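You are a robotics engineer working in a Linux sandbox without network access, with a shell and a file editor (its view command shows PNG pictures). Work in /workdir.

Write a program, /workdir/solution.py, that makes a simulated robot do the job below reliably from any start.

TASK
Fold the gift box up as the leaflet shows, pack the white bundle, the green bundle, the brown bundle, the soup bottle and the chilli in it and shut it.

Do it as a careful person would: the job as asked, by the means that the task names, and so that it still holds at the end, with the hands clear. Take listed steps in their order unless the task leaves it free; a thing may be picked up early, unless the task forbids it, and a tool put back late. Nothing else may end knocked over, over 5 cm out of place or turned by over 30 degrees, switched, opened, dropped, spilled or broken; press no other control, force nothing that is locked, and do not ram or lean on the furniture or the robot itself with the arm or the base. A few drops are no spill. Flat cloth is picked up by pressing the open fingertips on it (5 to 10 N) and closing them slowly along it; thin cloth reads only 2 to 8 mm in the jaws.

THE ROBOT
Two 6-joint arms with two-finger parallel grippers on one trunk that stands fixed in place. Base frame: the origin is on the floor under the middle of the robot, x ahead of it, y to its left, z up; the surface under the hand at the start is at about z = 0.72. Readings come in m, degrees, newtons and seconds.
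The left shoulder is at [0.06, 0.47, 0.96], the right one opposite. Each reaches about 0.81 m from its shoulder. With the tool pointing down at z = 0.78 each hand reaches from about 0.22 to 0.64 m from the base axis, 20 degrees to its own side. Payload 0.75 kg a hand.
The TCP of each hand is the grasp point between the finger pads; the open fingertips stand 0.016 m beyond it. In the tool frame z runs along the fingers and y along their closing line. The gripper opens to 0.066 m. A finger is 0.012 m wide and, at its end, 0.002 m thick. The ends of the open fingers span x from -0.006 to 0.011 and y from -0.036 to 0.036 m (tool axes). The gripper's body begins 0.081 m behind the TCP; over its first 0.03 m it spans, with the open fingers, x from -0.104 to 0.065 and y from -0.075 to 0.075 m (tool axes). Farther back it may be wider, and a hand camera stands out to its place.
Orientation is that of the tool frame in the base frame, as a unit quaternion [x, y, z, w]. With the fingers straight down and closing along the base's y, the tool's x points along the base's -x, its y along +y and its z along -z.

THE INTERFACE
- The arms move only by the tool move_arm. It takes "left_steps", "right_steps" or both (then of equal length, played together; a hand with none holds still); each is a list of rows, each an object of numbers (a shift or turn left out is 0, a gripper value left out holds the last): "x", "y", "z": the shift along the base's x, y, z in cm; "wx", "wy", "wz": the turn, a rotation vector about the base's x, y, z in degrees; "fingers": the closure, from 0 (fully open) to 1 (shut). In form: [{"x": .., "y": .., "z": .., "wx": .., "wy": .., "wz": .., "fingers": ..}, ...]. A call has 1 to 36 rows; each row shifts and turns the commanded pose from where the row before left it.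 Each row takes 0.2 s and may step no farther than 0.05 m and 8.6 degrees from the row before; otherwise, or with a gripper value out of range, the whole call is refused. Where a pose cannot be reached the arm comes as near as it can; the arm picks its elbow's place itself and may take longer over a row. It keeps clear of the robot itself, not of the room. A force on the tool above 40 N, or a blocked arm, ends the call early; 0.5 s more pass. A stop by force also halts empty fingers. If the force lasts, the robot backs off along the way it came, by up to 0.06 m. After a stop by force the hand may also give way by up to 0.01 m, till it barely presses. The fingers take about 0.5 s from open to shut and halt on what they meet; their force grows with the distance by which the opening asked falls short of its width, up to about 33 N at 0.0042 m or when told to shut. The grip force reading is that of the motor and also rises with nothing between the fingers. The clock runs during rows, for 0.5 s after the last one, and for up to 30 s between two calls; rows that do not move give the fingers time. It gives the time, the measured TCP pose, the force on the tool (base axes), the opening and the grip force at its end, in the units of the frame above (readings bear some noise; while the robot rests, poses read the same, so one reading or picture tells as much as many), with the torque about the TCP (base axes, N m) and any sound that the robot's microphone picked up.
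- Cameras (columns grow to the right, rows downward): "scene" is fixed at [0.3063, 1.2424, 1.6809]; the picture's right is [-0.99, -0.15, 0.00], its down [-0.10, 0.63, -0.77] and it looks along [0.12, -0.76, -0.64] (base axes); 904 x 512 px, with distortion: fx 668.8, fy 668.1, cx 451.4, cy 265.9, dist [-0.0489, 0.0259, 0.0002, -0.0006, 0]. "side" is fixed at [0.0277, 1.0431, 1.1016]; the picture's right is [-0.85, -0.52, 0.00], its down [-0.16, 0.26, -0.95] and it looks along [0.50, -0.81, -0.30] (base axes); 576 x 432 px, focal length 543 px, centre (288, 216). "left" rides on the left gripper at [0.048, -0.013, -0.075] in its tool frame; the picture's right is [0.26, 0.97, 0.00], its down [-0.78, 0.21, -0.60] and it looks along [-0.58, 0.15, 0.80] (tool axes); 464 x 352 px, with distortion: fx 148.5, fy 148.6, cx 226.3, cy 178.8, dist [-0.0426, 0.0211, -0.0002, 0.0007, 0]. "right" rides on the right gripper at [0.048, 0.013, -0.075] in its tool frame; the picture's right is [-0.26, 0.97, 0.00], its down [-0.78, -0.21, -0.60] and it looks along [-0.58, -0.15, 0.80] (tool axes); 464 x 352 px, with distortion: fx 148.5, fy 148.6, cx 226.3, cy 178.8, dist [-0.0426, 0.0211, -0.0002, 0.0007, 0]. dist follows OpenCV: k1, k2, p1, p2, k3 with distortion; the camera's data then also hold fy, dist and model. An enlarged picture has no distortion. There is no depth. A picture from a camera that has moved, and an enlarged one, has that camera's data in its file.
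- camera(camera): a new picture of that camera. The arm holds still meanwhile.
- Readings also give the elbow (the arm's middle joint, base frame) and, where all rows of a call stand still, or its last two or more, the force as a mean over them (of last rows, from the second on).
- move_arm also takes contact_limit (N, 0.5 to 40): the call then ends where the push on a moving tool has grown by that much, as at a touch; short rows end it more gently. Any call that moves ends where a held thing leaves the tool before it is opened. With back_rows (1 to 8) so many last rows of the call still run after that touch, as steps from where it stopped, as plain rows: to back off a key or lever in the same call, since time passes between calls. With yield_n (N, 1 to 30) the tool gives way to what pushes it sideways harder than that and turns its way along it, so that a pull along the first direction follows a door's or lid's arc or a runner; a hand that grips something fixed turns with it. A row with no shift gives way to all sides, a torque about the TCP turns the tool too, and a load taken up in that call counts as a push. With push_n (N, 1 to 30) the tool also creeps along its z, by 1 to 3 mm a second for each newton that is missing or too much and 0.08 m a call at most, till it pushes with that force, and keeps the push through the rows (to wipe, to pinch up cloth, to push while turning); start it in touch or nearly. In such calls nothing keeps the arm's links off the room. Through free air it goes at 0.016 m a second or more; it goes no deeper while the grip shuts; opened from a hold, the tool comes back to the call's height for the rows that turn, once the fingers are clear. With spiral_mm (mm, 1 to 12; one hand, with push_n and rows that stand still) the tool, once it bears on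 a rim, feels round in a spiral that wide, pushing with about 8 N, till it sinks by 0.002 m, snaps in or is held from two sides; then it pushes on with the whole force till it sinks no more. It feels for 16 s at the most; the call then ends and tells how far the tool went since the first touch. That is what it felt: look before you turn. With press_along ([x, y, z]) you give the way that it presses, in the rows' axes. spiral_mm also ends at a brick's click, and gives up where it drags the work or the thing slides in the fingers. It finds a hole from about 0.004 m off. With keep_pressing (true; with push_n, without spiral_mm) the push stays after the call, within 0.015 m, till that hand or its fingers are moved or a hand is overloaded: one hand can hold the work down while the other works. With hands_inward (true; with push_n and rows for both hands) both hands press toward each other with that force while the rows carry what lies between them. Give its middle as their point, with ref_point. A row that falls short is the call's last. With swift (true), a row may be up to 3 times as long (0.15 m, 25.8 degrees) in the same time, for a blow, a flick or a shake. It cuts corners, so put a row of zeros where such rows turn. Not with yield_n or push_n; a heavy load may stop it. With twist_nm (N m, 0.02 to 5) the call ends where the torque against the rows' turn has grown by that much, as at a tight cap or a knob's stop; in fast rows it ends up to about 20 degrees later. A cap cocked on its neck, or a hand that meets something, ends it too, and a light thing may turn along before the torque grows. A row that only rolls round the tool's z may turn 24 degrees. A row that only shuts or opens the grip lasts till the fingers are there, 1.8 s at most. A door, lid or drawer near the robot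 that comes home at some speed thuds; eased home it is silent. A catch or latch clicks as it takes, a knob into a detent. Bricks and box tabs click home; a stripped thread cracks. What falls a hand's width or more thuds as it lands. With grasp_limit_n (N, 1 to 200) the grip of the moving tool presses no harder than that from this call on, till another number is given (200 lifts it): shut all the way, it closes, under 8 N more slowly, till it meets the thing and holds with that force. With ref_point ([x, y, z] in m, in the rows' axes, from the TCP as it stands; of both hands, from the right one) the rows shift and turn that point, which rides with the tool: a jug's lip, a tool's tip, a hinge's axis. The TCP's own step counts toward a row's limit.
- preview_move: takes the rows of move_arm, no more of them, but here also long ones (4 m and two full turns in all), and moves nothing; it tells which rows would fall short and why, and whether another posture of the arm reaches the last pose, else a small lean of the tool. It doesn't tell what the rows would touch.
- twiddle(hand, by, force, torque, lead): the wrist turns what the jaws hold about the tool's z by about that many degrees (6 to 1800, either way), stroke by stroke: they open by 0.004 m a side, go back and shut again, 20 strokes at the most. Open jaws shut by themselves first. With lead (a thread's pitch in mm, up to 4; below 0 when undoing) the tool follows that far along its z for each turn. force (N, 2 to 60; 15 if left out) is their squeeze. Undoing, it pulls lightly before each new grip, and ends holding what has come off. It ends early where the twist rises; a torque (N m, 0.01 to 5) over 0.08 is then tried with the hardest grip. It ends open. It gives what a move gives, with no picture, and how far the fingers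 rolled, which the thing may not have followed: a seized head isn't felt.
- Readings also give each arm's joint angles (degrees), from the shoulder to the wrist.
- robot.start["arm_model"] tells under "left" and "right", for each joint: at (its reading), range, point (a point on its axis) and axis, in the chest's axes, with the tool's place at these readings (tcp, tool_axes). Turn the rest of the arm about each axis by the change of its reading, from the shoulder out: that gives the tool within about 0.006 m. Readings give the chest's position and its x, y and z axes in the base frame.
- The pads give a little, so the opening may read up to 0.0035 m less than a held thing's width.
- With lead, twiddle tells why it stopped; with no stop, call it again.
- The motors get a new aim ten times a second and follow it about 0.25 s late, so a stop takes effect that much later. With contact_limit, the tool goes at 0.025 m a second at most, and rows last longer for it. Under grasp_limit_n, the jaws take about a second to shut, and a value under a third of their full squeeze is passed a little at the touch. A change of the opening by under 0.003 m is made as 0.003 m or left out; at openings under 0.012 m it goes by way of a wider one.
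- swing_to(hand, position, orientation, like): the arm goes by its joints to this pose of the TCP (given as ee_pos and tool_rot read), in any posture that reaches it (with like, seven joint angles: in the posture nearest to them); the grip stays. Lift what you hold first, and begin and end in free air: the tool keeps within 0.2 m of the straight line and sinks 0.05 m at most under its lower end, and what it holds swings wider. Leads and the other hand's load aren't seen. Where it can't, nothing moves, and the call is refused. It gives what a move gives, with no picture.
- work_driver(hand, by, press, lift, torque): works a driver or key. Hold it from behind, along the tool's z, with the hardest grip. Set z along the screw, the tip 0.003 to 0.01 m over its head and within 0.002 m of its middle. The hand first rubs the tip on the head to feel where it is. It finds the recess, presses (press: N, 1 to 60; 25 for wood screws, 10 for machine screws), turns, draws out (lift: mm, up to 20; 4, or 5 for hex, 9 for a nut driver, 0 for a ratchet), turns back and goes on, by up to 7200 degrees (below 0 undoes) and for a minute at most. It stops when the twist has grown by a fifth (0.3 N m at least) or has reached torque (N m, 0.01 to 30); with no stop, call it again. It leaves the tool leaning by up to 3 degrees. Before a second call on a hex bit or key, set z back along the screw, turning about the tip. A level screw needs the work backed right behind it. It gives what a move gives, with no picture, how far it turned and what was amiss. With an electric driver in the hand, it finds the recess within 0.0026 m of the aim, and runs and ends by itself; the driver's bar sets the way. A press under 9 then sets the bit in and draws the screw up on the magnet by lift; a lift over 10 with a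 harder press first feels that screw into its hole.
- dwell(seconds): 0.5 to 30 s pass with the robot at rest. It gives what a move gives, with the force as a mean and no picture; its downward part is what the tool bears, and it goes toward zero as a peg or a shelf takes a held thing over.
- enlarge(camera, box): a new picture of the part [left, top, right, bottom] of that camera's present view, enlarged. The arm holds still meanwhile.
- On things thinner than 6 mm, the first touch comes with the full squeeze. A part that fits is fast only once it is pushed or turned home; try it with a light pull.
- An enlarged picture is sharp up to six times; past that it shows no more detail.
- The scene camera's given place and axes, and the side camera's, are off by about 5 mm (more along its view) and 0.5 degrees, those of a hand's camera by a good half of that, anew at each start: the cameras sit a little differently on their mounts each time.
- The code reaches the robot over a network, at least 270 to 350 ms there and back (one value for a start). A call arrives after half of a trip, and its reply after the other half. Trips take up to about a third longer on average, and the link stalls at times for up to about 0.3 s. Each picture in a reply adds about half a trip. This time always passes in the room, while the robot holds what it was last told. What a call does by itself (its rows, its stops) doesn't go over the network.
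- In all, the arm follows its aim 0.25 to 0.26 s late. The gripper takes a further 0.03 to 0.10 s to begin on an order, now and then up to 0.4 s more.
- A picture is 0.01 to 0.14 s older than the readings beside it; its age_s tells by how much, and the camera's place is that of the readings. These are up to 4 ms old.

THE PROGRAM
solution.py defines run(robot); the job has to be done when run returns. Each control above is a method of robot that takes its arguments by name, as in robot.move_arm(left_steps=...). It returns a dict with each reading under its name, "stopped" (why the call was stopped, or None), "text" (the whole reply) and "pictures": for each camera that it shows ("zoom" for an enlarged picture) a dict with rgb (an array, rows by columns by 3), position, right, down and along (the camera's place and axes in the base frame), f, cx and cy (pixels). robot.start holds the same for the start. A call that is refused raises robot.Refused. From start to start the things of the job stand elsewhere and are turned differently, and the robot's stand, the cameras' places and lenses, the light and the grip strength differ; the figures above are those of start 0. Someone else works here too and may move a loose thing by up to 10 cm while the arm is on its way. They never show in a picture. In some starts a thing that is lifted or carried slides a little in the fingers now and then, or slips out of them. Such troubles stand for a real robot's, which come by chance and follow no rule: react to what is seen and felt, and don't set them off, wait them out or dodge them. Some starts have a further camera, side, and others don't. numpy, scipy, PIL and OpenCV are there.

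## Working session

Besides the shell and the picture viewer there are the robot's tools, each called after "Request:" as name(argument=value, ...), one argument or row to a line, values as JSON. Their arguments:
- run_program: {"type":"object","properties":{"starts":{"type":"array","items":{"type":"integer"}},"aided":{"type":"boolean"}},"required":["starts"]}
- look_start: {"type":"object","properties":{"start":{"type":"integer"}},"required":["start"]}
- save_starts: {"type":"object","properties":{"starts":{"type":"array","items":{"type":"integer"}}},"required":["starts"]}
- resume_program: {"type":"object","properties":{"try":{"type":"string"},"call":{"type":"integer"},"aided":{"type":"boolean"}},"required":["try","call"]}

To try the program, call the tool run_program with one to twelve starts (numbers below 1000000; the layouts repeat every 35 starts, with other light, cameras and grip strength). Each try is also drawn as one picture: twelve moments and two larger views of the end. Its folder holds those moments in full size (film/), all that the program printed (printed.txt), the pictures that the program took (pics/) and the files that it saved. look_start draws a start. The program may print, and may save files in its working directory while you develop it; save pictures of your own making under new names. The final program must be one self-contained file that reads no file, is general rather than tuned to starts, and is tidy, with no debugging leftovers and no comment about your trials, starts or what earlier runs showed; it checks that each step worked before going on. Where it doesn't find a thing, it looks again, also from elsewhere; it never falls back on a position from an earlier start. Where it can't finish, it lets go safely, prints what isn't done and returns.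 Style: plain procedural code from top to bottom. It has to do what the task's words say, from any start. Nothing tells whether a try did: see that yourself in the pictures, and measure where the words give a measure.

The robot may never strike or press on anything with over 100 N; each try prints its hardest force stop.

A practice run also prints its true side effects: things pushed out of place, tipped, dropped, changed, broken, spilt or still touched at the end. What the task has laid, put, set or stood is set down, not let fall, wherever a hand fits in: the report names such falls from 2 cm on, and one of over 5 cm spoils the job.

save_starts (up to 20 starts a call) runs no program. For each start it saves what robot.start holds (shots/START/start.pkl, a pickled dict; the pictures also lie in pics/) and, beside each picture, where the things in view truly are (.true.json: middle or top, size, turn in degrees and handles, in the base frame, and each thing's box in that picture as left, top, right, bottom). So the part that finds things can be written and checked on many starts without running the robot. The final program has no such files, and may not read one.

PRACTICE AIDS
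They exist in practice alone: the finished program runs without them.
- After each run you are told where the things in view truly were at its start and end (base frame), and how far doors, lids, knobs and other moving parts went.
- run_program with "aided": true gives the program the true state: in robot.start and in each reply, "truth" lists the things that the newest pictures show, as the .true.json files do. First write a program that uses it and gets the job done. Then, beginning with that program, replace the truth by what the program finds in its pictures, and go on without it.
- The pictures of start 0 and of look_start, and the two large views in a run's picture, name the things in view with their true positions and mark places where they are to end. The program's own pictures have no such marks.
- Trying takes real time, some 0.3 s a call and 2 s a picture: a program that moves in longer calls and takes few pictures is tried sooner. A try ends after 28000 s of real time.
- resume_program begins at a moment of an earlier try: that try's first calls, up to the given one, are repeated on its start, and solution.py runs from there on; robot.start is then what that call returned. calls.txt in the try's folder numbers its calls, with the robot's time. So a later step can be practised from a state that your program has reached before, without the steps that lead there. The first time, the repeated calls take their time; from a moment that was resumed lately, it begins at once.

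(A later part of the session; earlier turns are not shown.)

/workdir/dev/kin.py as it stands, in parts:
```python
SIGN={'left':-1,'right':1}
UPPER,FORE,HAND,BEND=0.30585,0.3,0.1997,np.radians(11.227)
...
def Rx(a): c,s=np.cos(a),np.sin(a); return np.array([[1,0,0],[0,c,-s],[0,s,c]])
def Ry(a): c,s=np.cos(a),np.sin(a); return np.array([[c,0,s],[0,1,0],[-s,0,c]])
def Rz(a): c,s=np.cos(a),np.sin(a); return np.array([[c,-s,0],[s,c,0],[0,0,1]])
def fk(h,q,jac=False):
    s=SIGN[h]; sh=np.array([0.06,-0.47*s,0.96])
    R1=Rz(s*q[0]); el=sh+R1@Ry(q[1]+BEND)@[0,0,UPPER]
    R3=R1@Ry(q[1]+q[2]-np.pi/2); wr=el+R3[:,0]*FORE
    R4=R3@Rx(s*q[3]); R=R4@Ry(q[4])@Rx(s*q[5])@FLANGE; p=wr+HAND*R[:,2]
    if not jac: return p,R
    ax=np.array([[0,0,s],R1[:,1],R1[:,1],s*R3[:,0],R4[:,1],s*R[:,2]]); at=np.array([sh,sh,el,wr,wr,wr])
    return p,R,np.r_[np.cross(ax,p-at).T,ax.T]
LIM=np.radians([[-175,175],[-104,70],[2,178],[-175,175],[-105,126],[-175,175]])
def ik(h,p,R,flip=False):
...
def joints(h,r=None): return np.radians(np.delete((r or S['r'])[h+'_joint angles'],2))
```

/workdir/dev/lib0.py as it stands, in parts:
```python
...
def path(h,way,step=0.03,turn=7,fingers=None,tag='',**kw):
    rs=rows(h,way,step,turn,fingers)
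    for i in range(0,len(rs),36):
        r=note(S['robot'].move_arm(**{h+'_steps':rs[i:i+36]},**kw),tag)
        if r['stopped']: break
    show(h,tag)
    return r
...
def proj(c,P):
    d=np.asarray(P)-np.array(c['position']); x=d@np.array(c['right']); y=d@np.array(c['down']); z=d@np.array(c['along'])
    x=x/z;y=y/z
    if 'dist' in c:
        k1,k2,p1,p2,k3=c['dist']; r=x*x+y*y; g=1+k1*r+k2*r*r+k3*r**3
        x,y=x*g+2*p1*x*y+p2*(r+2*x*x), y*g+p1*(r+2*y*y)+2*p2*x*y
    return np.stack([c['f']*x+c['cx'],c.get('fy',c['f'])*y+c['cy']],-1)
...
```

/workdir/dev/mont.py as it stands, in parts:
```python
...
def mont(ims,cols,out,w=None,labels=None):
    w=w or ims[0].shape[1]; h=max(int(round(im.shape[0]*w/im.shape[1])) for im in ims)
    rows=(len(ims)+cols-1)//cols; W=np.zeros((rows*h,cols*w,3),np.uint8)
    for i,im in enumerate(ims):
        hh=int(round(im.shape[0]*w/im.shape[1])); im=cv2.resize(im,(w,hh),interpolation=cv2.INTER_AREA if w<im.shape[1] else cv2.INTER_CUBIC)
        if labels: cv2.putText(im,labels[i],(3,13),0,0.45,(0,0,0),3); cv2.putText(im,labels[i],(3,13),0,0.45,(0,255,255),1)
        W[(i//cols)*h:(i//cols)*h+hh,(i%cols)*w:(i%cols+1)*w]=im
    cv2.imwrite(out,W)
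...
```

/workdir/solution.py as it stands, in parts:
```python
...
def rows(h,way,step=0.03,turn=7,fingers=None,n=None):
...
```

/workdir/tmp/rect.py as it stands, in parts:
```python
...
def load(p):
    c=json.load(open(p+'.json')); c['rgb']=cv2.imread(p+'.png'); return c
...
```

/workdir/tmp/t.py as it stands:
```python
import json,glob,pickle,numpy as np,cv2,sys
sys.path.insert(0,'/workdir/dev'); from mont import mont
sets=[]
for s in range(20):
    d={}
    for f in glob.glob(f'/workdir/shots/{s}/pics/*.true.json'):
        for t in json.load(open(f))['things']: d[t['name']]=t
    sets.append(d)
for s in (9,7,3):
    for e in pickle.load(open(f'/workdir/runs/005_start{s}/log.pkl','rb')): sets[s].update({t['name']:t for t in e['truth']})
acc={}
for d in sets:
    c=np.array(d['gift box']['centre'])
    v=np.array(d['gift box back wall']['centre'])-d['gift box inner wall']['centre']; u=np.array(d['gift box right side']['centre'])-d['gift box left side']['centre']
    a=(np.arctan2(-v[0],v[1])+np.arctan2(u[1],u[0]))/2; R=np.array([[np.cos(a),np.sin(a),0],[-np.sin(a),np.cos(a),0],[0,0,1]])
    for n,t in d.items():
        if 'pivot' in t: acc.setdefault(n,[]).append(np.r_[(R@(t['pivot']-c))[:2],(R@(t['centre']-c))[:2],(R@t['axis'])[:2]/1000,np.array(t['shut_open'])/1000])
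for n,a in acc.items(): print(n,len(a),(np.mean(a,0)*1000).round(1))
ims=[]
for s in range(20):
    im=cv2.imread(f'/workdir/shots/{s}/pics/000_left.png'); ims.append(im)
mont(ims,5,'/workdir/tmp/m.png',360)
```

View /workdir/tmp/m.png

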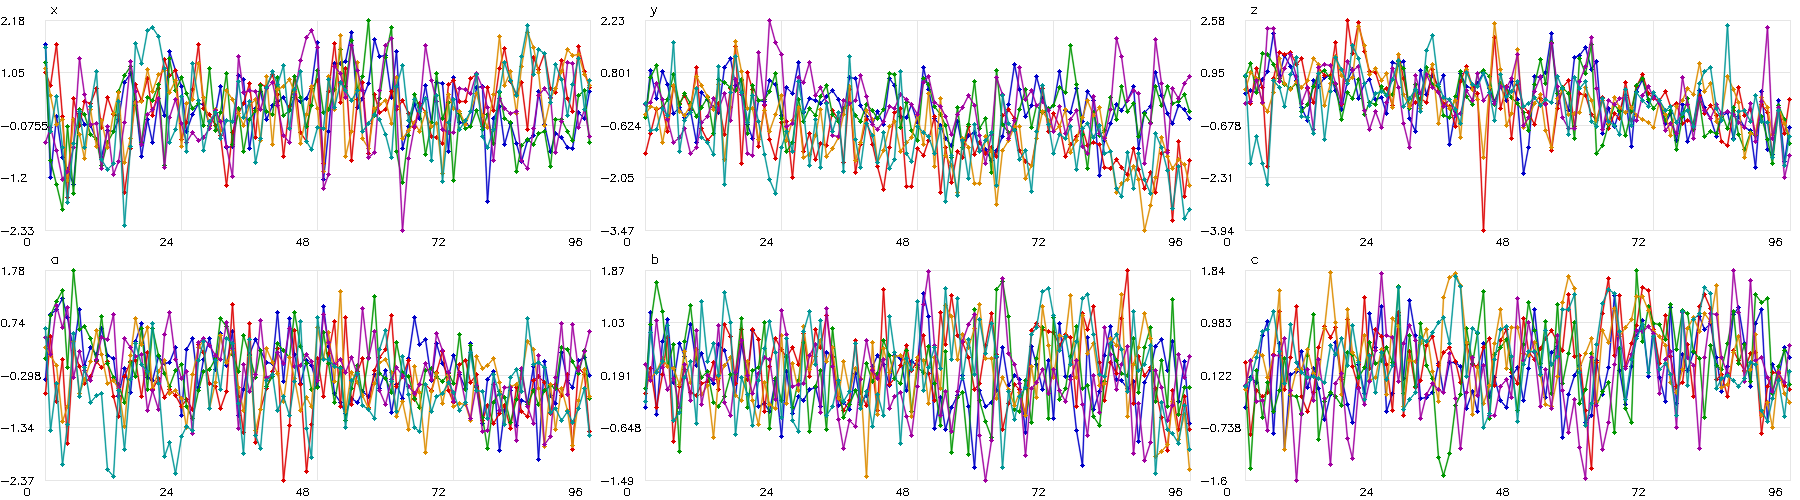

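```bash
cd /workdir; sed -i "s/^for d in sets:/for d in sets:\n    if any('gift box '+k not in d for k in ('left side','right side','back wall','inner wall')): continue/" tmp/t.py; rm tmp/m.png; python3 tmp/t.py
```

```text
gift box inner wall 19 [-0.000e+00 -1.414e+02 -1.000e-01 -1.676e+02 -1.000e+00  0.000e+00
  9.000e+01  0.000e+00]
gift box wall top 19 [-0.000e+00 -1.347e+02 -1.000e-01 -1.382e+02 -1.000e+00  0.000e+00
  9.000e+01  0.000e+00]
gift box front wall 19 [-1.000e-01 -8.150e+01 -1.000e-01 -1.083e+02 -1.000e+00  0.000e+00
  9.000e+01  0.000e+00]
gift box right front ear 18 [ 128.6  -78.1  127.8 -107.4   -1.     0.    90.     0. ]
gift box left front ear 19 [-128.7  -78.1 -128.1 -107.5   -1.     0.    90.     0. ]
gift box right side 19 [101.6  -0.  128.1  -0.   -0.   -1.   90.    0. ]
gift box left side 19 [-1.015e+02 -1.000e-01 -1.282e+02  0.000e+00  0.000e+00  1.000e+00
  9.000e+01  0.000e+00]
gift box back wall 19 [ -0.   81.6  -0.2 108.2   1.   -0.   90.    0. ]
gift box right back ear 8 [128.8  78.2 128.1 107.6   1.   -0.   90.    0. ]
gift box left back ear 14 [-128.8   78.2 -128.   107.5    1.    -0.    90.     0. ]
gift box lid 3 [-3.000e-01  1.347e+02 -2.000e-01  2.112e+02  1.000e+00 -0.000e+00
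  9.000e+01  0.000e+00]
gift box left lid wing 3 [ -97.   211.6 -117.7  215.     0.     1.    90.     0. ]
gift box right lid wing 3 [ 97.  211.5 117.4 214.5  -0.   -1.   90.    0. ]
gift box lid flap 2 [-1.000e-01  2.878e+02  6.000e-01  3.095e+02  1.000e+00 -0.000e+00
  9.000e+01  0.000e+00]
```

View /workdir/tmp/m.png

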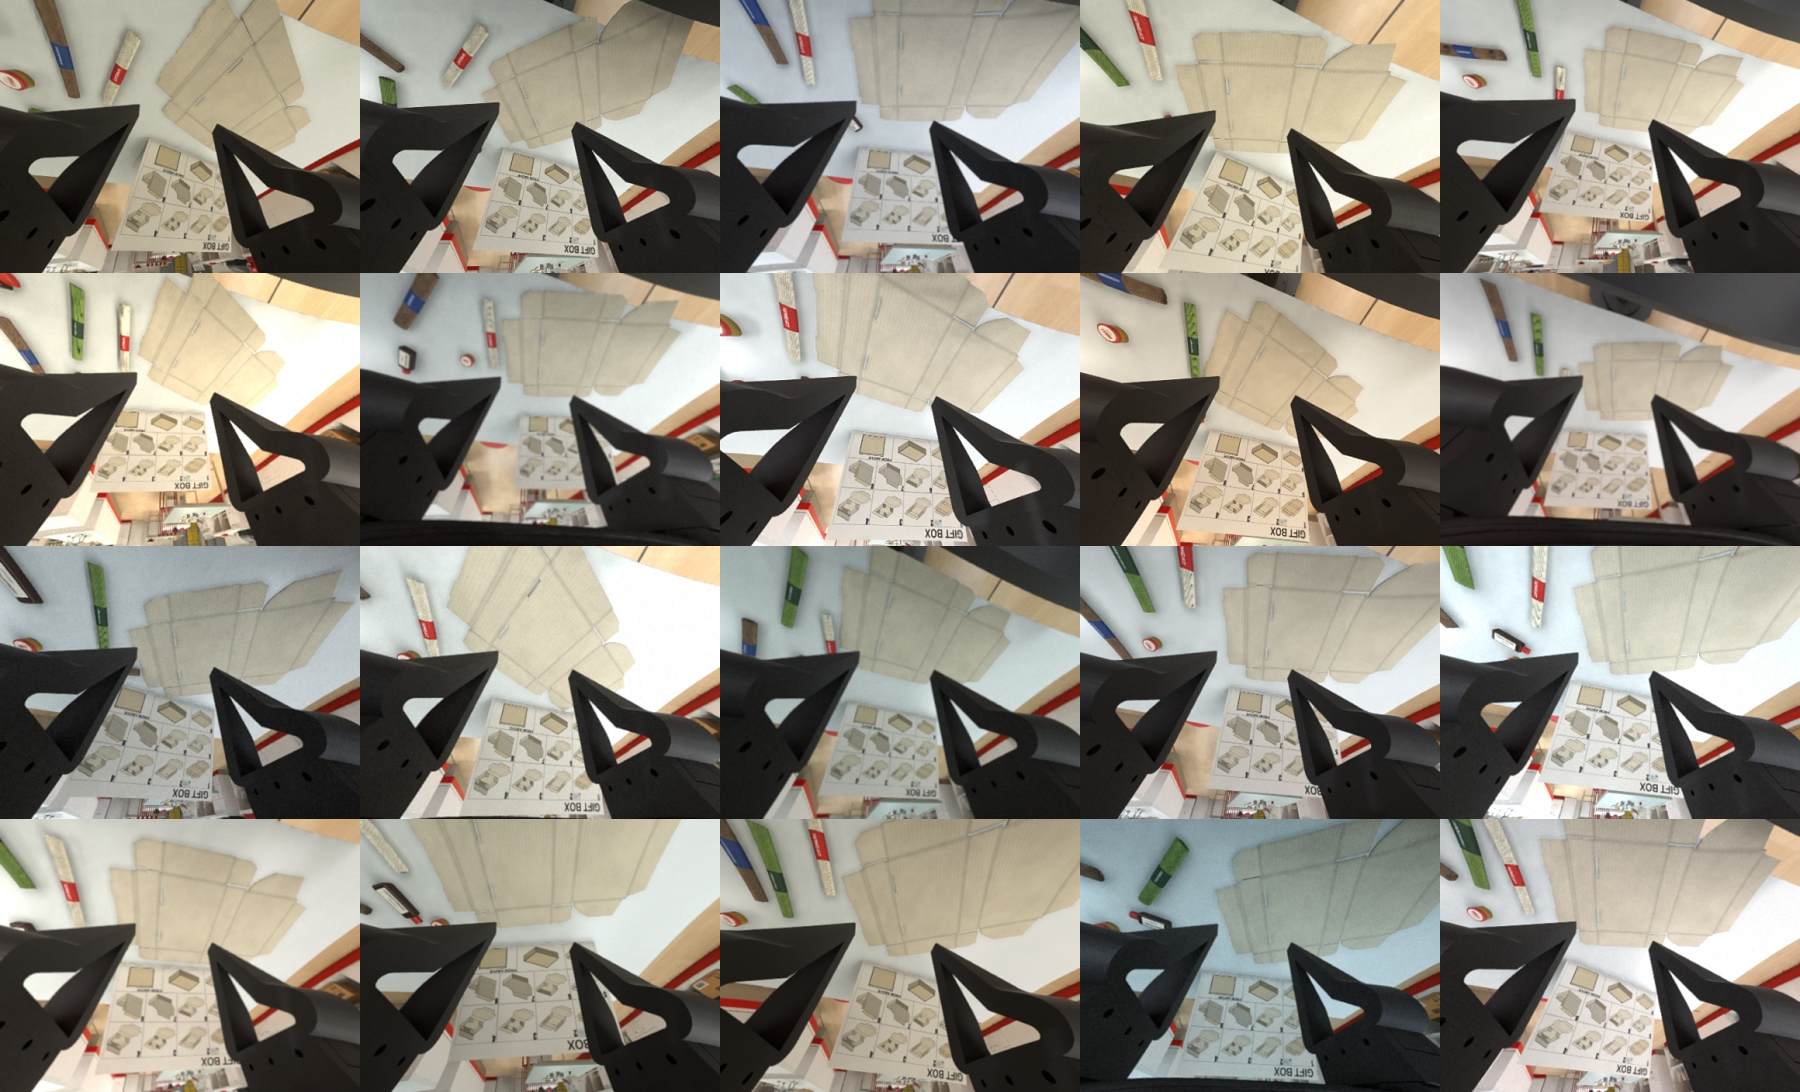

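```bash
cd /workdir/dev && cat > box.py <<'EOF'
TABLE=0.72; HALF=0.0015
def mirrored(half): return half+[(-u,v) for u,v in half[::-1]]
def make_panels():
    P={'floor':(None,(0,0),(1,0),mirrored([(101.5,-81.5),(101.5,81.5)])),
       'front':('floor',(0,-81.5),(-1,0),mirrored([(104,-134.7),(104,-88),(101.5,-81.5)])),
       'top':('front',(0,-134.7),(-1,0),mirrored([(99.3,-141.5),(99.3,-134.7)])),
       'inner':('top',(0,-141.5),(-1,0),mirrored([(38.5,-193.3),(40,-196.3),(72,-196.3),(73.5,-193.3),(96.3,-193.3),(99.3,-141.5)])),
       'back':('floor',(0,81.5),(1,0),mirrored([(101.6,81.5),(101.6,134.7)])),
       'lid':('back',(0,134.7),(1,0),mirrored([(97,134.7),(97,287.8)])),
       'flap':('lid',(0,287.8),(1,0),mirrored([(92.5,287.8),(80.7,333)]))}
    for n,s in(('right',1),('left',-1)):
        m=lambda pts,t=1:[(s*u,t*v) for u,v in pts][::s*t]
        P[n+' side']=('floor',(s*101.5,0),(0,-s),m([(101.5,-78.2),(155,-78.2),(155,78.2),(101.5,78.2)]))
        for e,t in((' back ear',1),(' front ear',-1)):
            P[n+e]=(n+' side',(0,t*78.2),(t,0),m([(105.3,78.2),(153.2,78.2),(153.2,119),(143,138.7),(105.3,138.7)],t))
        P[n+' wing']=('lid',(s*97,0),(0,-s),m([(97,141),(106,142.5),(114,147.5),(123,157),(133,171.5),(142.5,190),(142.5,264),(97,282.5)]))
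    return {n:(p,np.r_[h,0]/1000,np.r_[a,0.],np.array(o)/1000) for n,(p,h,a,o) in P.items()}
PANELS=make_panels(); NAMES=list(PANELS)
TRUE={'front':'front wall','top':'wall top','inner':'inner wall','back':'back wall','flap':'lid flap','right wing':'right lid wing','left wing':'left lid wing'}
def frames(b):
    F={}
    for n,(p,h,a,o) in PANELS.items():
        if p is None: F[n]=(Rz(np.radians(b['yaw'])),np.array([b['x'],b['y'],TABLE+HALF]))
        else:
            t=np.radians(b.get(n,0)); Q=Rx(t*a[0]) if a[0] else Ry(t*a[1]); R,c=F[p]; F[n]=(R@Q,c+R@(h-Q@h))
    return F
def inside(poly,pts):
    a=poly;b=np.roll(poly,-1,0); x,y=pts[:,:1],pts[:,1:2]
    cross=((a[:,1]>y)!=(b[:,1]>y))&(x<a[:,0]+(y-a[:,1])*(b[:,0]-a[:,0])/(b[:,1]-a[:,1]+1e-12))
    return cross.sum(1)%2==1
def make_rim(gap=0.005):
    out=[]
    for k,(n,(p,h,a,o)) in enumerate(PANELS.items()):
        for A,B in zip(o,np.roll(o,-1,0)):
            L=np.linalg.norm(B-A); t=(B-A)/L; m=int(L/gap)
            for s in (np.arange(m)+.5)/max(m,1): out.append([k,*(A+s*(B-A)),t[1],-t[0]])
    out=np.array(out)
    near=lambda d:np.any([inside(v[3],out[:,1:3]+d*out[:,3:5]) for v in PANELS.values()],0)
    return dict(panel=out[:,0].astype(int),at=np.c_[out[:,1:3],0*out[:,0]],out=np.c_[out[:,3:5],0*out[:,0]],crease=near(0.0003),slit=near(0.007))
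RIM=make_rim()
def rim(b):
    F=frames(b); R=np.array([F[n][0] for n in NAMES])[RIM['panel']]; c=np.array([F[n][1] for n in NAMES])[RIM['panel']]
    return np.einsum('nij,nj->ni',R,RIM['at'])+c,np.einsum('nij,nj->ni',R,RIM['out']),R[:,:,2]
def axes(c): return np.array([c['right'],c['down'],c['along']]).T
def moved(c,x):
    A=Rot.from_rotvec(x[3:6]).as_matrix()@axes(c)
    return dict(c,position=np.array(c['position'])+x[:3],right=A[:,0],down=A[:,1],along=A[:,2])
def sample(im,q):
    q=np.asarray(q,np.float32)-0.5
    return cv2.remap(im,q[...,0],q[...,1],cv2.INTER_LINEAR,borderMode=cv2.BORDER_CONSTANT,borderValue=0)
def fit_flat(c,b,x0=None,ranges=(30,12,5,3),prior=(.02,.02,.02,.1,.1,.1)):
    im=cv2.GaussianBlur(c['rgb'].astype(np.float32),(0,0),0.7)
    ch=np.log((im[...,0]+im[...,1]*.5+10)/(1.5*im[...,2]+10)); lum=im.mean(2)
    ok=cv2.erode((cv2.medianBlur(lum,5)>0.45*np.percentile(lum,85)).astype(np.float32),np.ones((3,3)))
    P,O,N=[a[~RIM['slit']] for a in rim(b)]
    x=np.zeros(6) if x0 is None else x0.copy(); xp=x.copy()
    for rg in ranges:
        k=moved(c,x); d=P-k['position']; Q=P+N*HALF*np.sign((d*O).sum(1))[:,None]
        m=(d@k['along']>0.35*np.linalg.norm(d,axis=1)); Q=Q[m]; q=proj(k,Q)
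        t=proj(k,Q+np.cross(N,O)[m]*1e-4)-q; n=np.c_[t[:,1],-t[:,0]]/np.linalg.norm(t,axis=1)[:,None]
        n*=np.sign(((proj(k,Q+O[m]*1e-4)-q)*n).sum(1))[:,None]
        s=np.arange(-rg-1.5,rg+1.51,0.5); pts=q[:,None]+s[None,:,None]*n[:,None]
        v=sample(ch,pts); g=sample(ok,pts)>.99
        resp=np.clip((v[:,:-6]-v[:,6:]-0.04)*(g[:,:-6]&g[:,6:]),0,.2)/.1; s=s[3:-3]
        J=np.stack([((proj(moved(c,x+e*1e-5),Q)-q)*n).sum(1)/1e-5 for e in np.eye(6)],1)
        dx=np.zeros(6); W0=np.diag(1/np.array(prior)**2)
        for sg in np.geomspace(rg*.6,max(1.2,rg/6),12):
            w=resp**2*np.exp(-(s-(J@dx)[:,None])**2/2/sg**2); tot=w.sum(1); tgt=(w@s)/(tot+1e-9); wt=tot/(tot+.5)/max(1,sg/3)**2
            H=J.T@(J*wt[:,None])+W0; dx=np.linalg.solve(H,J.T@(wt*tgt)+W0@(xp-x))
        x=x+dx
    return x,dict(n=wt.sum(),rms=np.sqrt((wt*(tgt-J@dx)**2).sum()/(wt.sum()+1e-9)),H=H)
def draw(c,b,k=2,im=None,col=(0,0,255)):
    if im is None: im=cv2.resize(c['rgb'][...,::-1],None,fx=k,fy=k,interpolation=cv2.INTER_CUBIC)
    P=rim(b)[0]; d=P-c['position']
    for q in proj(c,P[d@c['along']>0.3*np.linalg.norm(d,axis=1)]): cv2.circle(im,tuple(((q*k-.5)*16).astype(int)),10,col,-1,cv2.LINE_AA,4)
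    return im
def true_box(T):
    c=T['gift box']['centre']; b=dict(x=c[0],y=c[1],yaw=T['gift box']['yaw'])
    for n in NAMES[1:]:
        t=T.get('gift box '+TRUE.get(n,n))
        if t: b[n]=t['now']
    return b
EOF
cat > /workdir/tmp/t.py <<'EOF'
for f in('lib0','kin','plot','box'): exec(open(f'/workdir/dev/{f}.py').read())
import sys; sys.path.insert(0,'/workdir/dev'); from mont import mont
L=pickle.load(open('/workdir/runs/004_start9/log.pkl','rb')); T={}; ims=[]
for i,e in enumerate(L):
    T.update({t['name']:t for t in e['truth']})
    for h in SIGN:
        if e['pics'] and h in e['pics']:
            c=e['pics'][h]; b=true_box(T); x,o=fit_flat(c,b)
            p=np.array(e['r'][h+'_ee_pos']); tip=c['position']+x[:3]+Rot.from_rotvec(x[3:]).apply(p-c['position'])-p
            print(i,h,np.degrees(joints(h,e['r'])).round(),(x[:3]*1000).round(1),np.degrees(x[3:]).round(1),(tip*1000).round(1),round(o['n']),round(o['rms'],2))
            ims.append(draw(moved(c,x),b))
mont(ims[:14:2]+ims[-10::2],4,'/workdir/tmp/m.png',464)
EOF
python3 /workdir/tmp/t.py
```

```text
0 left [ 63.  35.  41.   0. 105.  63.] [-6.3 -4.6  8.1] [-1.5  0.  -0.4] [-6.2 -6.9  7.8] 165 0.17
0 right [ 25.  -7. 106.  -0.  82.  25.] [-5.1  3.7 10. ] [ 0.1  0.1 -5.5] [-6.8 -0.7  9.9] 73 0.17
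2 left [49. 27. 91.  0. 61. 49.] [-3.  -4.1  6.6] [-1.5 -0.4  0.5] [-2.6 -5.5  6.7] 93 0.19
5 left [ 49.  29.  90.   2.  64. -42.] [-23.9  24.   51.1] [ 6.5  6.4 12.6] [-23.5  35.   45.2] 40 0.46
8 left [ 49.  29.  90.   1.  63. -42.] [-3.7  1.8  5.4] [-1.9 -0.1  0.5] [-3.2 -0.6  7. ] 53 0.16
11 left [47. 29. 99.  2. 52.  0.] [-4.3 -2.2  5.5] [-1.6 -0.7  0.6] [-3.1 -3.8  6.8] 76 0.14
13 left [ 47.  29. 108.   1.  14.   1.] [-12.6  47.4  28.7] [11.   5.9  9.1] [-11.9  66.8  15. ] 13 0.73
15 left [ 48.  31. 109. -16.   3.  19.] [-3.9  1.   6. ] [-1.6 -0.4  0.5] [-3.3  0.8  7.8] 56 0.11
17 left [ 48.  31. 109. -15.   3.  18.] [-4.3  0.8  6.2] [-1.6 -0.4  0.6] [-3.6  0.6  8.1] 57 0.11
19 left [ 48.  31. 109. -18.   3.  20.] [-4.6  0.6  6.2] [-1.6 -0.3  0.6] [-3.9  0.4  8. ] 57 0.11
21 left [44. 35. 92.  5. 28. 46.] [-1.1 -0.2  7.9] [-1.4 -0.6  0.8] [-0.4 -0.8  8.8] 44 0.18
23 left [ 45.  35.  91. -29.  38. 118.] [ 0.4 -4.6  6.5] [-1.2  0.4  0.4] [-0.3 -5.5  5.2] 32 0.05
25 left [ 21.  36.  89.  33.  52. -36.] [-0.6  2.1  5.4] [-1.1 -1.3  1.4] [1.9 2.  7.3] 67 0.25
27 left [ 36.  53.  60.  27.  76. -55.] [-1.   1.7  5.4] [-1.8 -0.7  1.1] [ 1.  -0.3  7.5] 41 0.13
46 left [ 36.  54.  60.  27.  76. -55.] [-1.6  1.1  5.5] [-1.8 -0.9  1.1] [ 0.5 -0.9  7.5] 39 0.09
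48 left [ 36.  57.  60.  27.  72. -57.] [0.6 2.9 4.5] [-1.9 -0.5  1.2] [2.4 1.  6.6] 36 0.12
50 left [ 36.  59.  60.  28.  71. -58.] [1.  0.5 1.7] [-2.1  0.1  0.6] [ 1.6 -1.7  4.1] 26 0.27
53 left [ 36.  59.  60.  28.  71. -58.] [0.4 5.  3.1] [-2.4 -0.7  1.2] [2.5 2.4 5.9] 29 0.22
55 left [ 36.  59.  60.  28.  70. -58.] [0.6 1.6 3.5] [-2.2 -1.   0.8] [ 2.6 -0.7  6. ] 24 0.16
57 left [ 36.  59.  60.  28.  70. -58.] [1.4 2.1 2.8] [-1.6 -1.   1.2] [3.8 0.4 4.6] 9 0.12
59 left [ 36.  59.  60.  28.  70. -58.] [1.  1.9 3.1] [-2.2 -0.9  0.7] [ 2.7 -0.4  5.6] 23 0.18
62 right [58. 47. 58. -0. 76. 58.] [-0.6  2.2  2.4] [-0.1  0.5 -5. ] [-2.7 -2.   2.1] 75 0.19
64 right [58. 52. 58.  0. 70. 12.] [-0.1  0.7  3.2] [ 0.2  0.8 -5.1] [ 0.9 -3.   2.7] 107 0.18
66 right [ 58.  49.  72. -12.  32.  23.] [ 2.  -3.3 -0.2] [ 2.1  1.7 -4.4] [ 4.1 -6.8 -0.5] 50 0.1
68 right [ 61.  56.  71. -67.  13.  77.] [ 0.4 -0.5  2.7] [ 2.6  3.1 -4.3] [ 3.5 -5.4  1.1] 82 0.2
70 right [ 53.  50.  71.  29.  41. -56.] [ 0.1 -1.1  4. ] [ 0.1  2.8 -4.8] [ 4.7 -2.2  3.5] 102 0.14
72 right [ 72.  52.  64. -34.  59.  88.] [ 0.  -0.6  2.1] [ 2.6  0.9 -4.8] [-1.9 -5.4  0.3] 80 0.18
74 right [ 59.  52.  58.  -2.  74. 104.] [-0.1  1.9  0.9] [-0.5  0.2 -4.7] [-4.3 -0.6  1.2] 49 0.15
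76 right [ 49.  49.  63.  22.  65. -79.] [-0.7 -1.9  3.5] [-0.4  1.6 -4.8] [ 3.5 -0.3  3.7] 115 0.21
78 right [57. 52. 58.  0. 70. 12.] [0.  0.6 3.3] [ 0.2  0.8 -5.2] [ 1.  -3.1  2.8] 99 0.18
```

View /workdir/tmp/m.png

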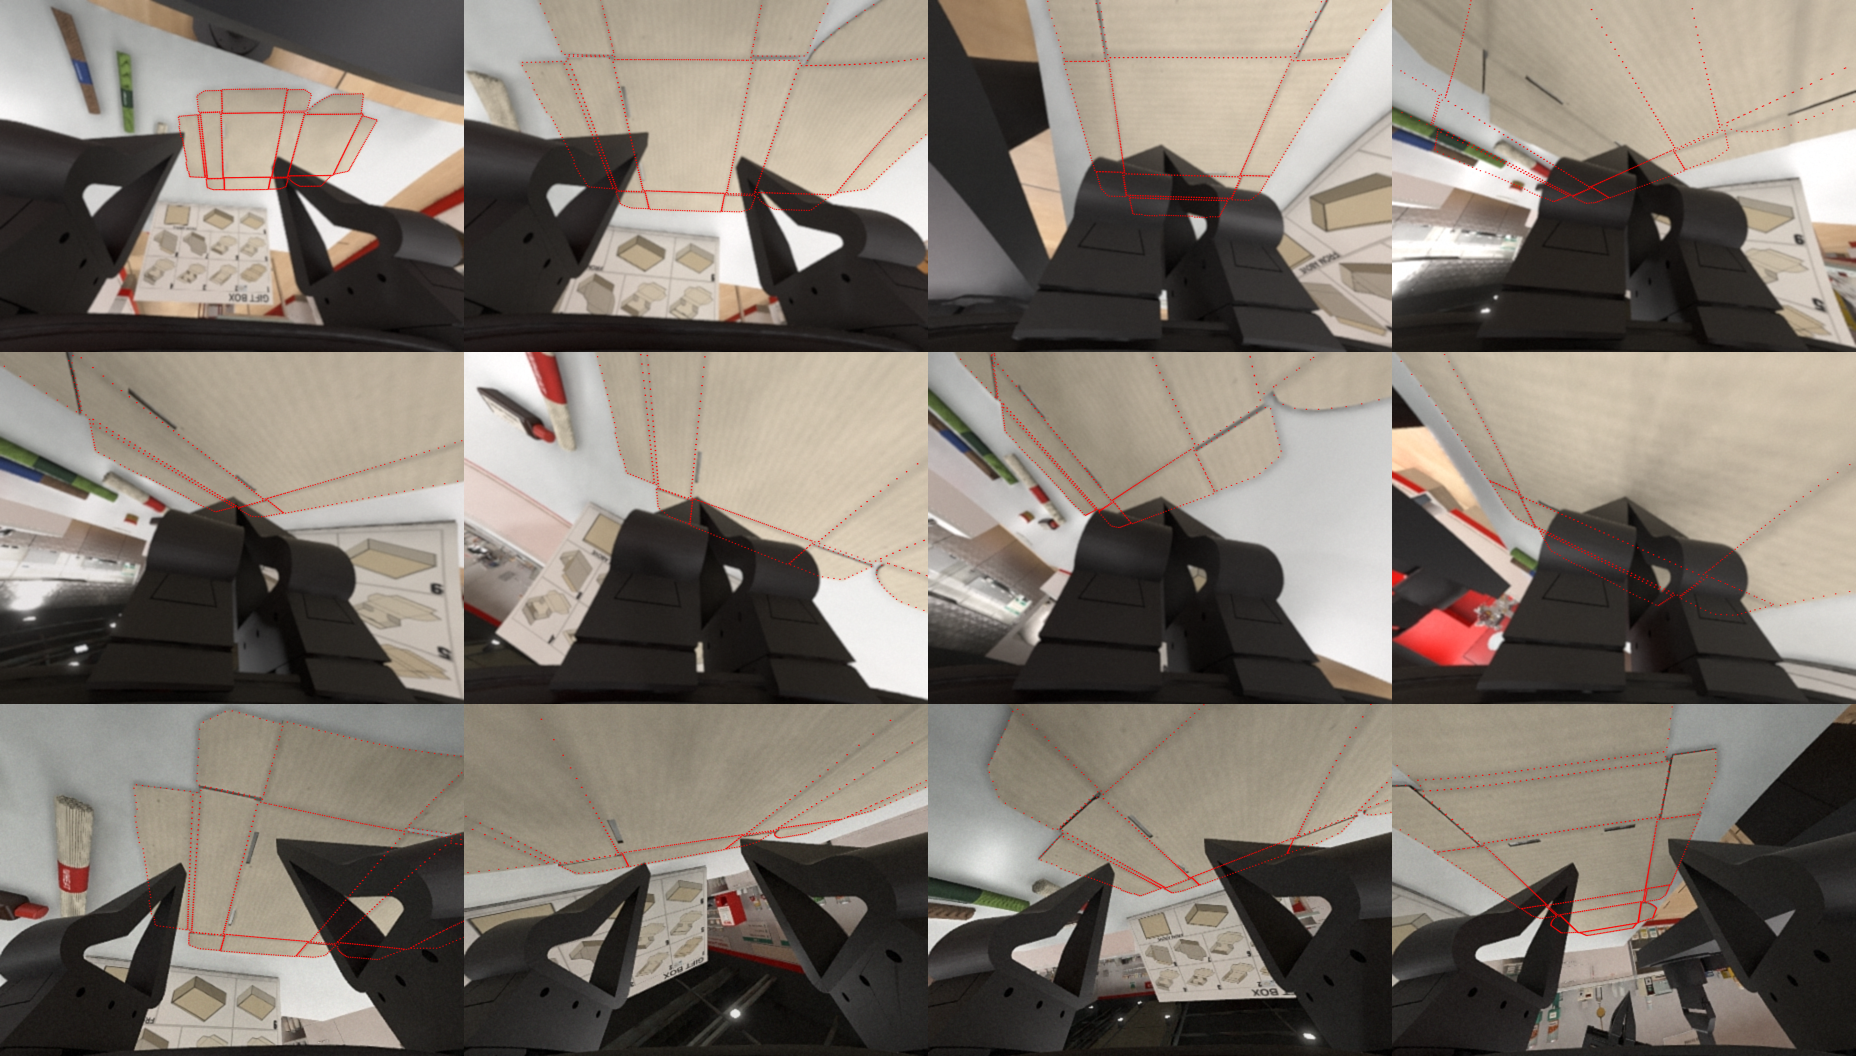

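```bash
cd /workdir/dev && cat > lib.py <<'EOF'
import numpy as np, pickle, time, cv2, os
from scipy.spatial.transform import Rotation as Rot
S = {}
LOG = []
OUT = []
np.set_printoptions(suppress=True,linewidth=200)
def say(*a):
    with open('out.txt','a') as f: print(*a,file=f)
def unit(v):
    v=np.asarray(v,float); return v/np.linalg.norm(v)
def rv(axis,d): return Rot.from_rotvec(unit(axis)*np.radians(d)).as_matrix()
def rx(d): return rv([1,0,0],d)
def ry(d): return rv([0,1,0],d)
def rz(d): return rv([0,0,1],d)
DOWN=np.diag([-1.,1,-1])
def tool(heading,pitch=0,roll=0,side=0): return rz(heading)@rx(side)@ry(-pitch)@DOWN@rz(roll)
def note(r,tag=''):
    if 'left_ee_pos' in r: S['r']={k:v for k,v in r.items() if k not in('pictures','truth')}
    S['n']=S.get('n',-1)+1
    if 'truth' in r:
        S.setdefault('truth',{}).update({t['name']:t for t in r['truth']}); S['now']={t['name']:t for t in r['truth']}
    LOG.append(dict(tag=tag,n=S['n'],r=S['r'],pics=r.get('pictures'),truth=r.get('truth'),S=pickle.dumps({k:v for k,v in S.items() if k not in('robot',)})))
    return r
def pose(h,r=None):
    r=r or S['r']; return np.array(r[h+'_ee_pos']),fk(h,joints(h,r))[1]
KNOWN=('t:','left_','right_','chest','left joints','right joints','truth')
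def cam(c,tag=''): return note(S['robot'].camera(camera=c),tag+':'+c)['pictures'][c]
def proj(c,P):
    d=np.asarray(P)-np.array(c['position']); x=d@np.array(c['right']); y=d@np.array(c['down']); z=d@np.array(c['along'])
    x=x/z;y=y/z
    if 'dist' in c:
        k1,k2,p1,p2,k3=c['dist']; r=x*x+y*y; g=1+k1*r+k2*r*r+k3*r**3
        x,y=x*g+2*p1*x*y+p2*(r+2*x*x), y*g+p1*(r+2*y*y)+2*p2*x*y
    return np.stack([c['f']*x+c['cx'],c.get('fy',c['f'])*y+c['cy']],-1)
def zoom(c,P,radius,tag=''):
    k=S['cams'][c]; q=proj(k,P); r=k['f']*radius/np.linalg.norm(np.array(P)-k['position']); H,W=k['shape'][:2]
    box=[max(0,q[0]-r*W/H),max(0,q[1]-r),min(W,q[0]+r*W/H),min(H,q[1]+r)]
    return note(S['robot'].enlarge(camera=c,box=[int(b) for b in box]),tag+':'+c)['pictures']['zoom']
SHORT={'front wall':'F','wall top':'T','inner wall':'I','back wall':'B','lid':'Lid','lid flap':'Flap','right side':'RS','left side':'LS','right front ear':'RF','left front ear':'LF','right back ear':'RB','left back ear':'LB','right lid wing':'RW','left lid wing':'LW'}
def angles():
    n=S.get('now',{}); b=n.get('gift box')
    return (('box %d %d %d y%d t%d '%(*np.round(np.array(b['centre'])*1000),b['yaw'],b['tilt'])) if b else '')+' '.join('%s%d'%(v,round(n['gift box '+k]['now'])) for k,v in SHORT.items() if 'gift box '+k in n and abs(n['gift box '+k]['now'])>.5)
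def resume(run,n):
    e=[e for e in pickle.load(open(f'/workdir/runs/{run}/log.pkl','rb')) if e['n']==n][-1]
    S.update(pickle.loads(e.get('after',e['S']))); LOG[0]['n']=-1
def run(robot):
    S['robot']=robot
    S['cams']={k:dict({a:b for a,b in v.items() if a!='rgb'},shape=v['rgb'].shape) for k,v in robot.start['pictures'].items()}
    if 'left_ee_pos' not in robot.start: S['r']={}
    note(robot.start,'start')
    try: main(robot)
    finally: pickle.dump(LOG,open('log.pkl','wb'))
def mark(): LOG[-1]['after']=pickle.dumps({k:v for k,v in S.items() if k not in('robot',)})
EOF
cat > mot.py <<'EOF'
TIP=np.array([0.003,0,0.016])
def levers(h,q):
    p,R,J=fk(h,q,1); return J[2],(J[:3]+np.cross(J[3:].T,-HAND*R[:,2]).T)[2]
def sag_band(h,q):
    t,w=levers(h,q)
    return np.radians([0,2.7*w[1],2.37*w[2]-.56*t[2],2.9*t[3],4.5*t[4],0]),np.radians([.34,1.55*abs(w[1]),.19+.87*abs(w[2]),.16,.09,.32])
def qnow(h,r=None):
    q=joints(h,r); p,R,J=fk(h,q,1)
    q[:3]+=np.linalg.lstsq(J[:3,:3],np.array((r or S['r'])[h+'_ee_pos'])-p,rcond=0.05)[0]
    return q
def bent(h,q,cal=None):
    cal=S['cal'][h] if cal is None else cal
    t,w=levers(h,q)
    return cal[:6]+np.r_[0,cal[12]*w[1],cal[13]*w[2],cal[14]*t[3],cal[15]*t[4],0]
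def tip(h,q=None):
    q=qnow(h) if q is None else q; p,R=fk(h,q+bent(h,q)); return p+R@TIP,R
def solve(h,p,R,flip=False):
    q=ik(h,np.asarray(p)-R@TIP,R,flip)
    if q is None: return None
    return q-bent(h,q-bent(h,q))
def setup():
    S['cal']={h:np.zeros(16) for h in SIGN}
    S['goal']={h:qnow(h) for h in SIGN}
    S['cmd']={h:qnow(h)+sag_band(h,qnow(h))[0]*.6 for h in SIGN}
class Bad(Exception): pass
def track(h,way,step=0.03,turn=6,n=None):
    p,R=tip(h,S['goal'][h]); out=[]
    for q,Q in way:
        q=np.asarray(q,float); w=Rot.from_matrix(Q@R.T).as_rotvec()
        k=n or int(max(1,np.ceil(np.linalg.norm(q-p)/step),np.ceil(np.degrees(np.linalg.norm(w))/turn)))
        for t in np.arange(1,k+1)/k:
            j=solve(h,p+(q-p)*t,Rot.from_rotvec(w*t).as_matrix()@R,S['goal'][h][4]<0)
            if j is None or (j<LIM[:,0]+.03).any() or (j>LIM[:,1]-.03).any() or abs(j[4])<.12: raise Bad(f'{h} cannot reach {p+(q-p)*t} {None if j is None else np.degrees(j).round()}')
            out.append(j)
        p,R=q,Q
    return out
def jtrack(h,q):
    q0=S['goal'][h]; n=int(np.ceil(max(1,np.degrees(np.abs(q-q0)@[1.6,1.6,1.2,.5,.5,.5])/5,np.degrees(np.abs(q-q0).max())/5)))
    return [q0+(q-q0)*t for t in np.arange(1,n+1)/n]
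KP=np.array([60,200,150,60,37,10.])
def play(tracks,tag='',fingers=None,free=True,force=None,**kw):
    """tracks: joint targets per hand; fingers: per hand a value or a list"""
    n=max(len(t) for t in tracks.values()); steps={}
    for h,tr in tracks.items():
        tr=[S['goal'][h]]+list(tr)+[tr[-1]]*(n-len(tr)); q=qnow(h) if free else S['goal'][h]
        sg,bd=sag_band(h,q); side=np.clip((S['cmd'][h]-q-sg)/bd,-1,1); tr[0]=q
        p,R=fk(h,S['cmd'][h]); rows=[]
        for i,j in enumerate(tr):
            sg,bd=sag_band(h,j); d=tr[max(i,1)]-tr[max(i,1)-1]
            side=np.clip(side+d/np.radians(0.02),-1,1); c=j+sg+side*bd
            if force and h in force:
                tau=fk(h,j,1)[2][:3].T@force[h]; c=c+tau/KP
            P,Q=fk(h,c); v=np.r_[(P-p)*100,Rot.from_matrix(Q@R.T).as_rotvec(degrees=True)]
            rows.append(dict(zip(('x','y','z','wx','wy','wz'),map(float,v)))); p,R=P,Q
        if fingers and h in fingers:
            f=np.atleast_1d(fingers[h])
            for i,x in enumerate(f): rows[i+(len(f)>1)]['fingers']=float(np.clip(1-x/0.066,0,1))
        steps[h]=rows; S['cmd'][h]=c; S['goal'][h]=tr[-1]
    for i in range(0,n+1,36):
        r=note(S['robot'].move_arm(**{h+'_steps':v[i:i+36] for h,v in steps.items()},**kw),tag)
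        extra=[l[:200] for l in r['text'].split('\n') if not l.startswith(KNOWN)]
        if extra: say('   !',extra)
        if r['stopped'] or 'out of reach' in r['text']: show(tracks,tag); raise Bad('stopped')
    for h in tracks:
        if free: S['cmd'][h]=S['cmd'][h]+(qnow(h)-S['goal'][h])*(0.35 if S.setdefault('moves',{}).get(h,0)>1 else .8); S['moves'][h]=S['moves'].get(h,0)+1
    show(tracks,tag); mark()
    return r
def show(hs,tag):
    s=''
    for h in hs:
        p,R=tip(h); q,Q=tip(h,S['goal'][h]); F=np.array(S['r'][h+'_contact_force'])
        if 'b' in S: B,o=bframe(); p,q,F=B.T@(p-o),B.T@(q-o),B.T@F
        s+='%s(%.0f %.0f %.1f) e(%.1f %.1f %.1f) F(%.0f %.0f %.0f) w%.1f '%(h[0].upper(),*p*1000,*(p-q)*1000,*F,S['r'][h+'_gripper_width']*1000)
    say(S['n'],tag,s,angles())
def bframe(): b=S['b']; return rz(b['yaw']),np.array([b['x'],b['y'],TABLE])
def go(h,p,R=None,step=0.03,turn=6,w=None,tag='',**kw):
    R=tip(h,S['goal'][h])[1] if R is None else R
    return play({h:track(h,[(p,R)],step,turn)},tag,None if w is None else {h:w},**kw)
def jgo(h,p,R,w=None,tag=''):
    return play({h:jtrack(h,solve(h,p,R))},tag,None if w is None else {h:w})
EOF
cat > e3.py <<'EOF'
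def main(robot):
    setup(); rng=np.random.default_rng(1); b=true_box(S['truth'])
    jgo('right',[.3,-.3,.9],tool(30))
    for h in ('left','right'):
        for k in range(24):
            while True:
                p=np.array([b['x']-.02,b['y']+(.05 if h=='left' else -.12),.83])+rng.uniform(-1,1,3)*[.1,.15,.06]
                hd=np.degrees(np.arctan2(p[1]+.47*SIGN[h],p[0]-.06))
                R=tool(hd,rng.uniform(-20,25),rng.uniform(-100,100),rng.uniform(-30,30))
                q=solve(h,p,R)
                if q is not None and q[2]>.6 and q[4]>.4 and p[0]>.3 and abs(q[5]-S['goal'][h][5])<2.2: break
            try: go(h,p,R)
            except Bad as e: say(e); continue
            cam(h)
        go(h,[.3,-.35*SIGN[h],.9],tool(30*SIGN[h]))
EOF
cat > mk <<'EOF'
#!/bin/bash
cd /workdir/dev; cat lib.py kin.py box.py mot.py "$@" > ../solution.py; python3 -m py_compile ../solution.py; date
EOF
chmod +x mk; ./mk e3.py
```

```text
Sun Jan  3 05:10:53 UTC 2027
```

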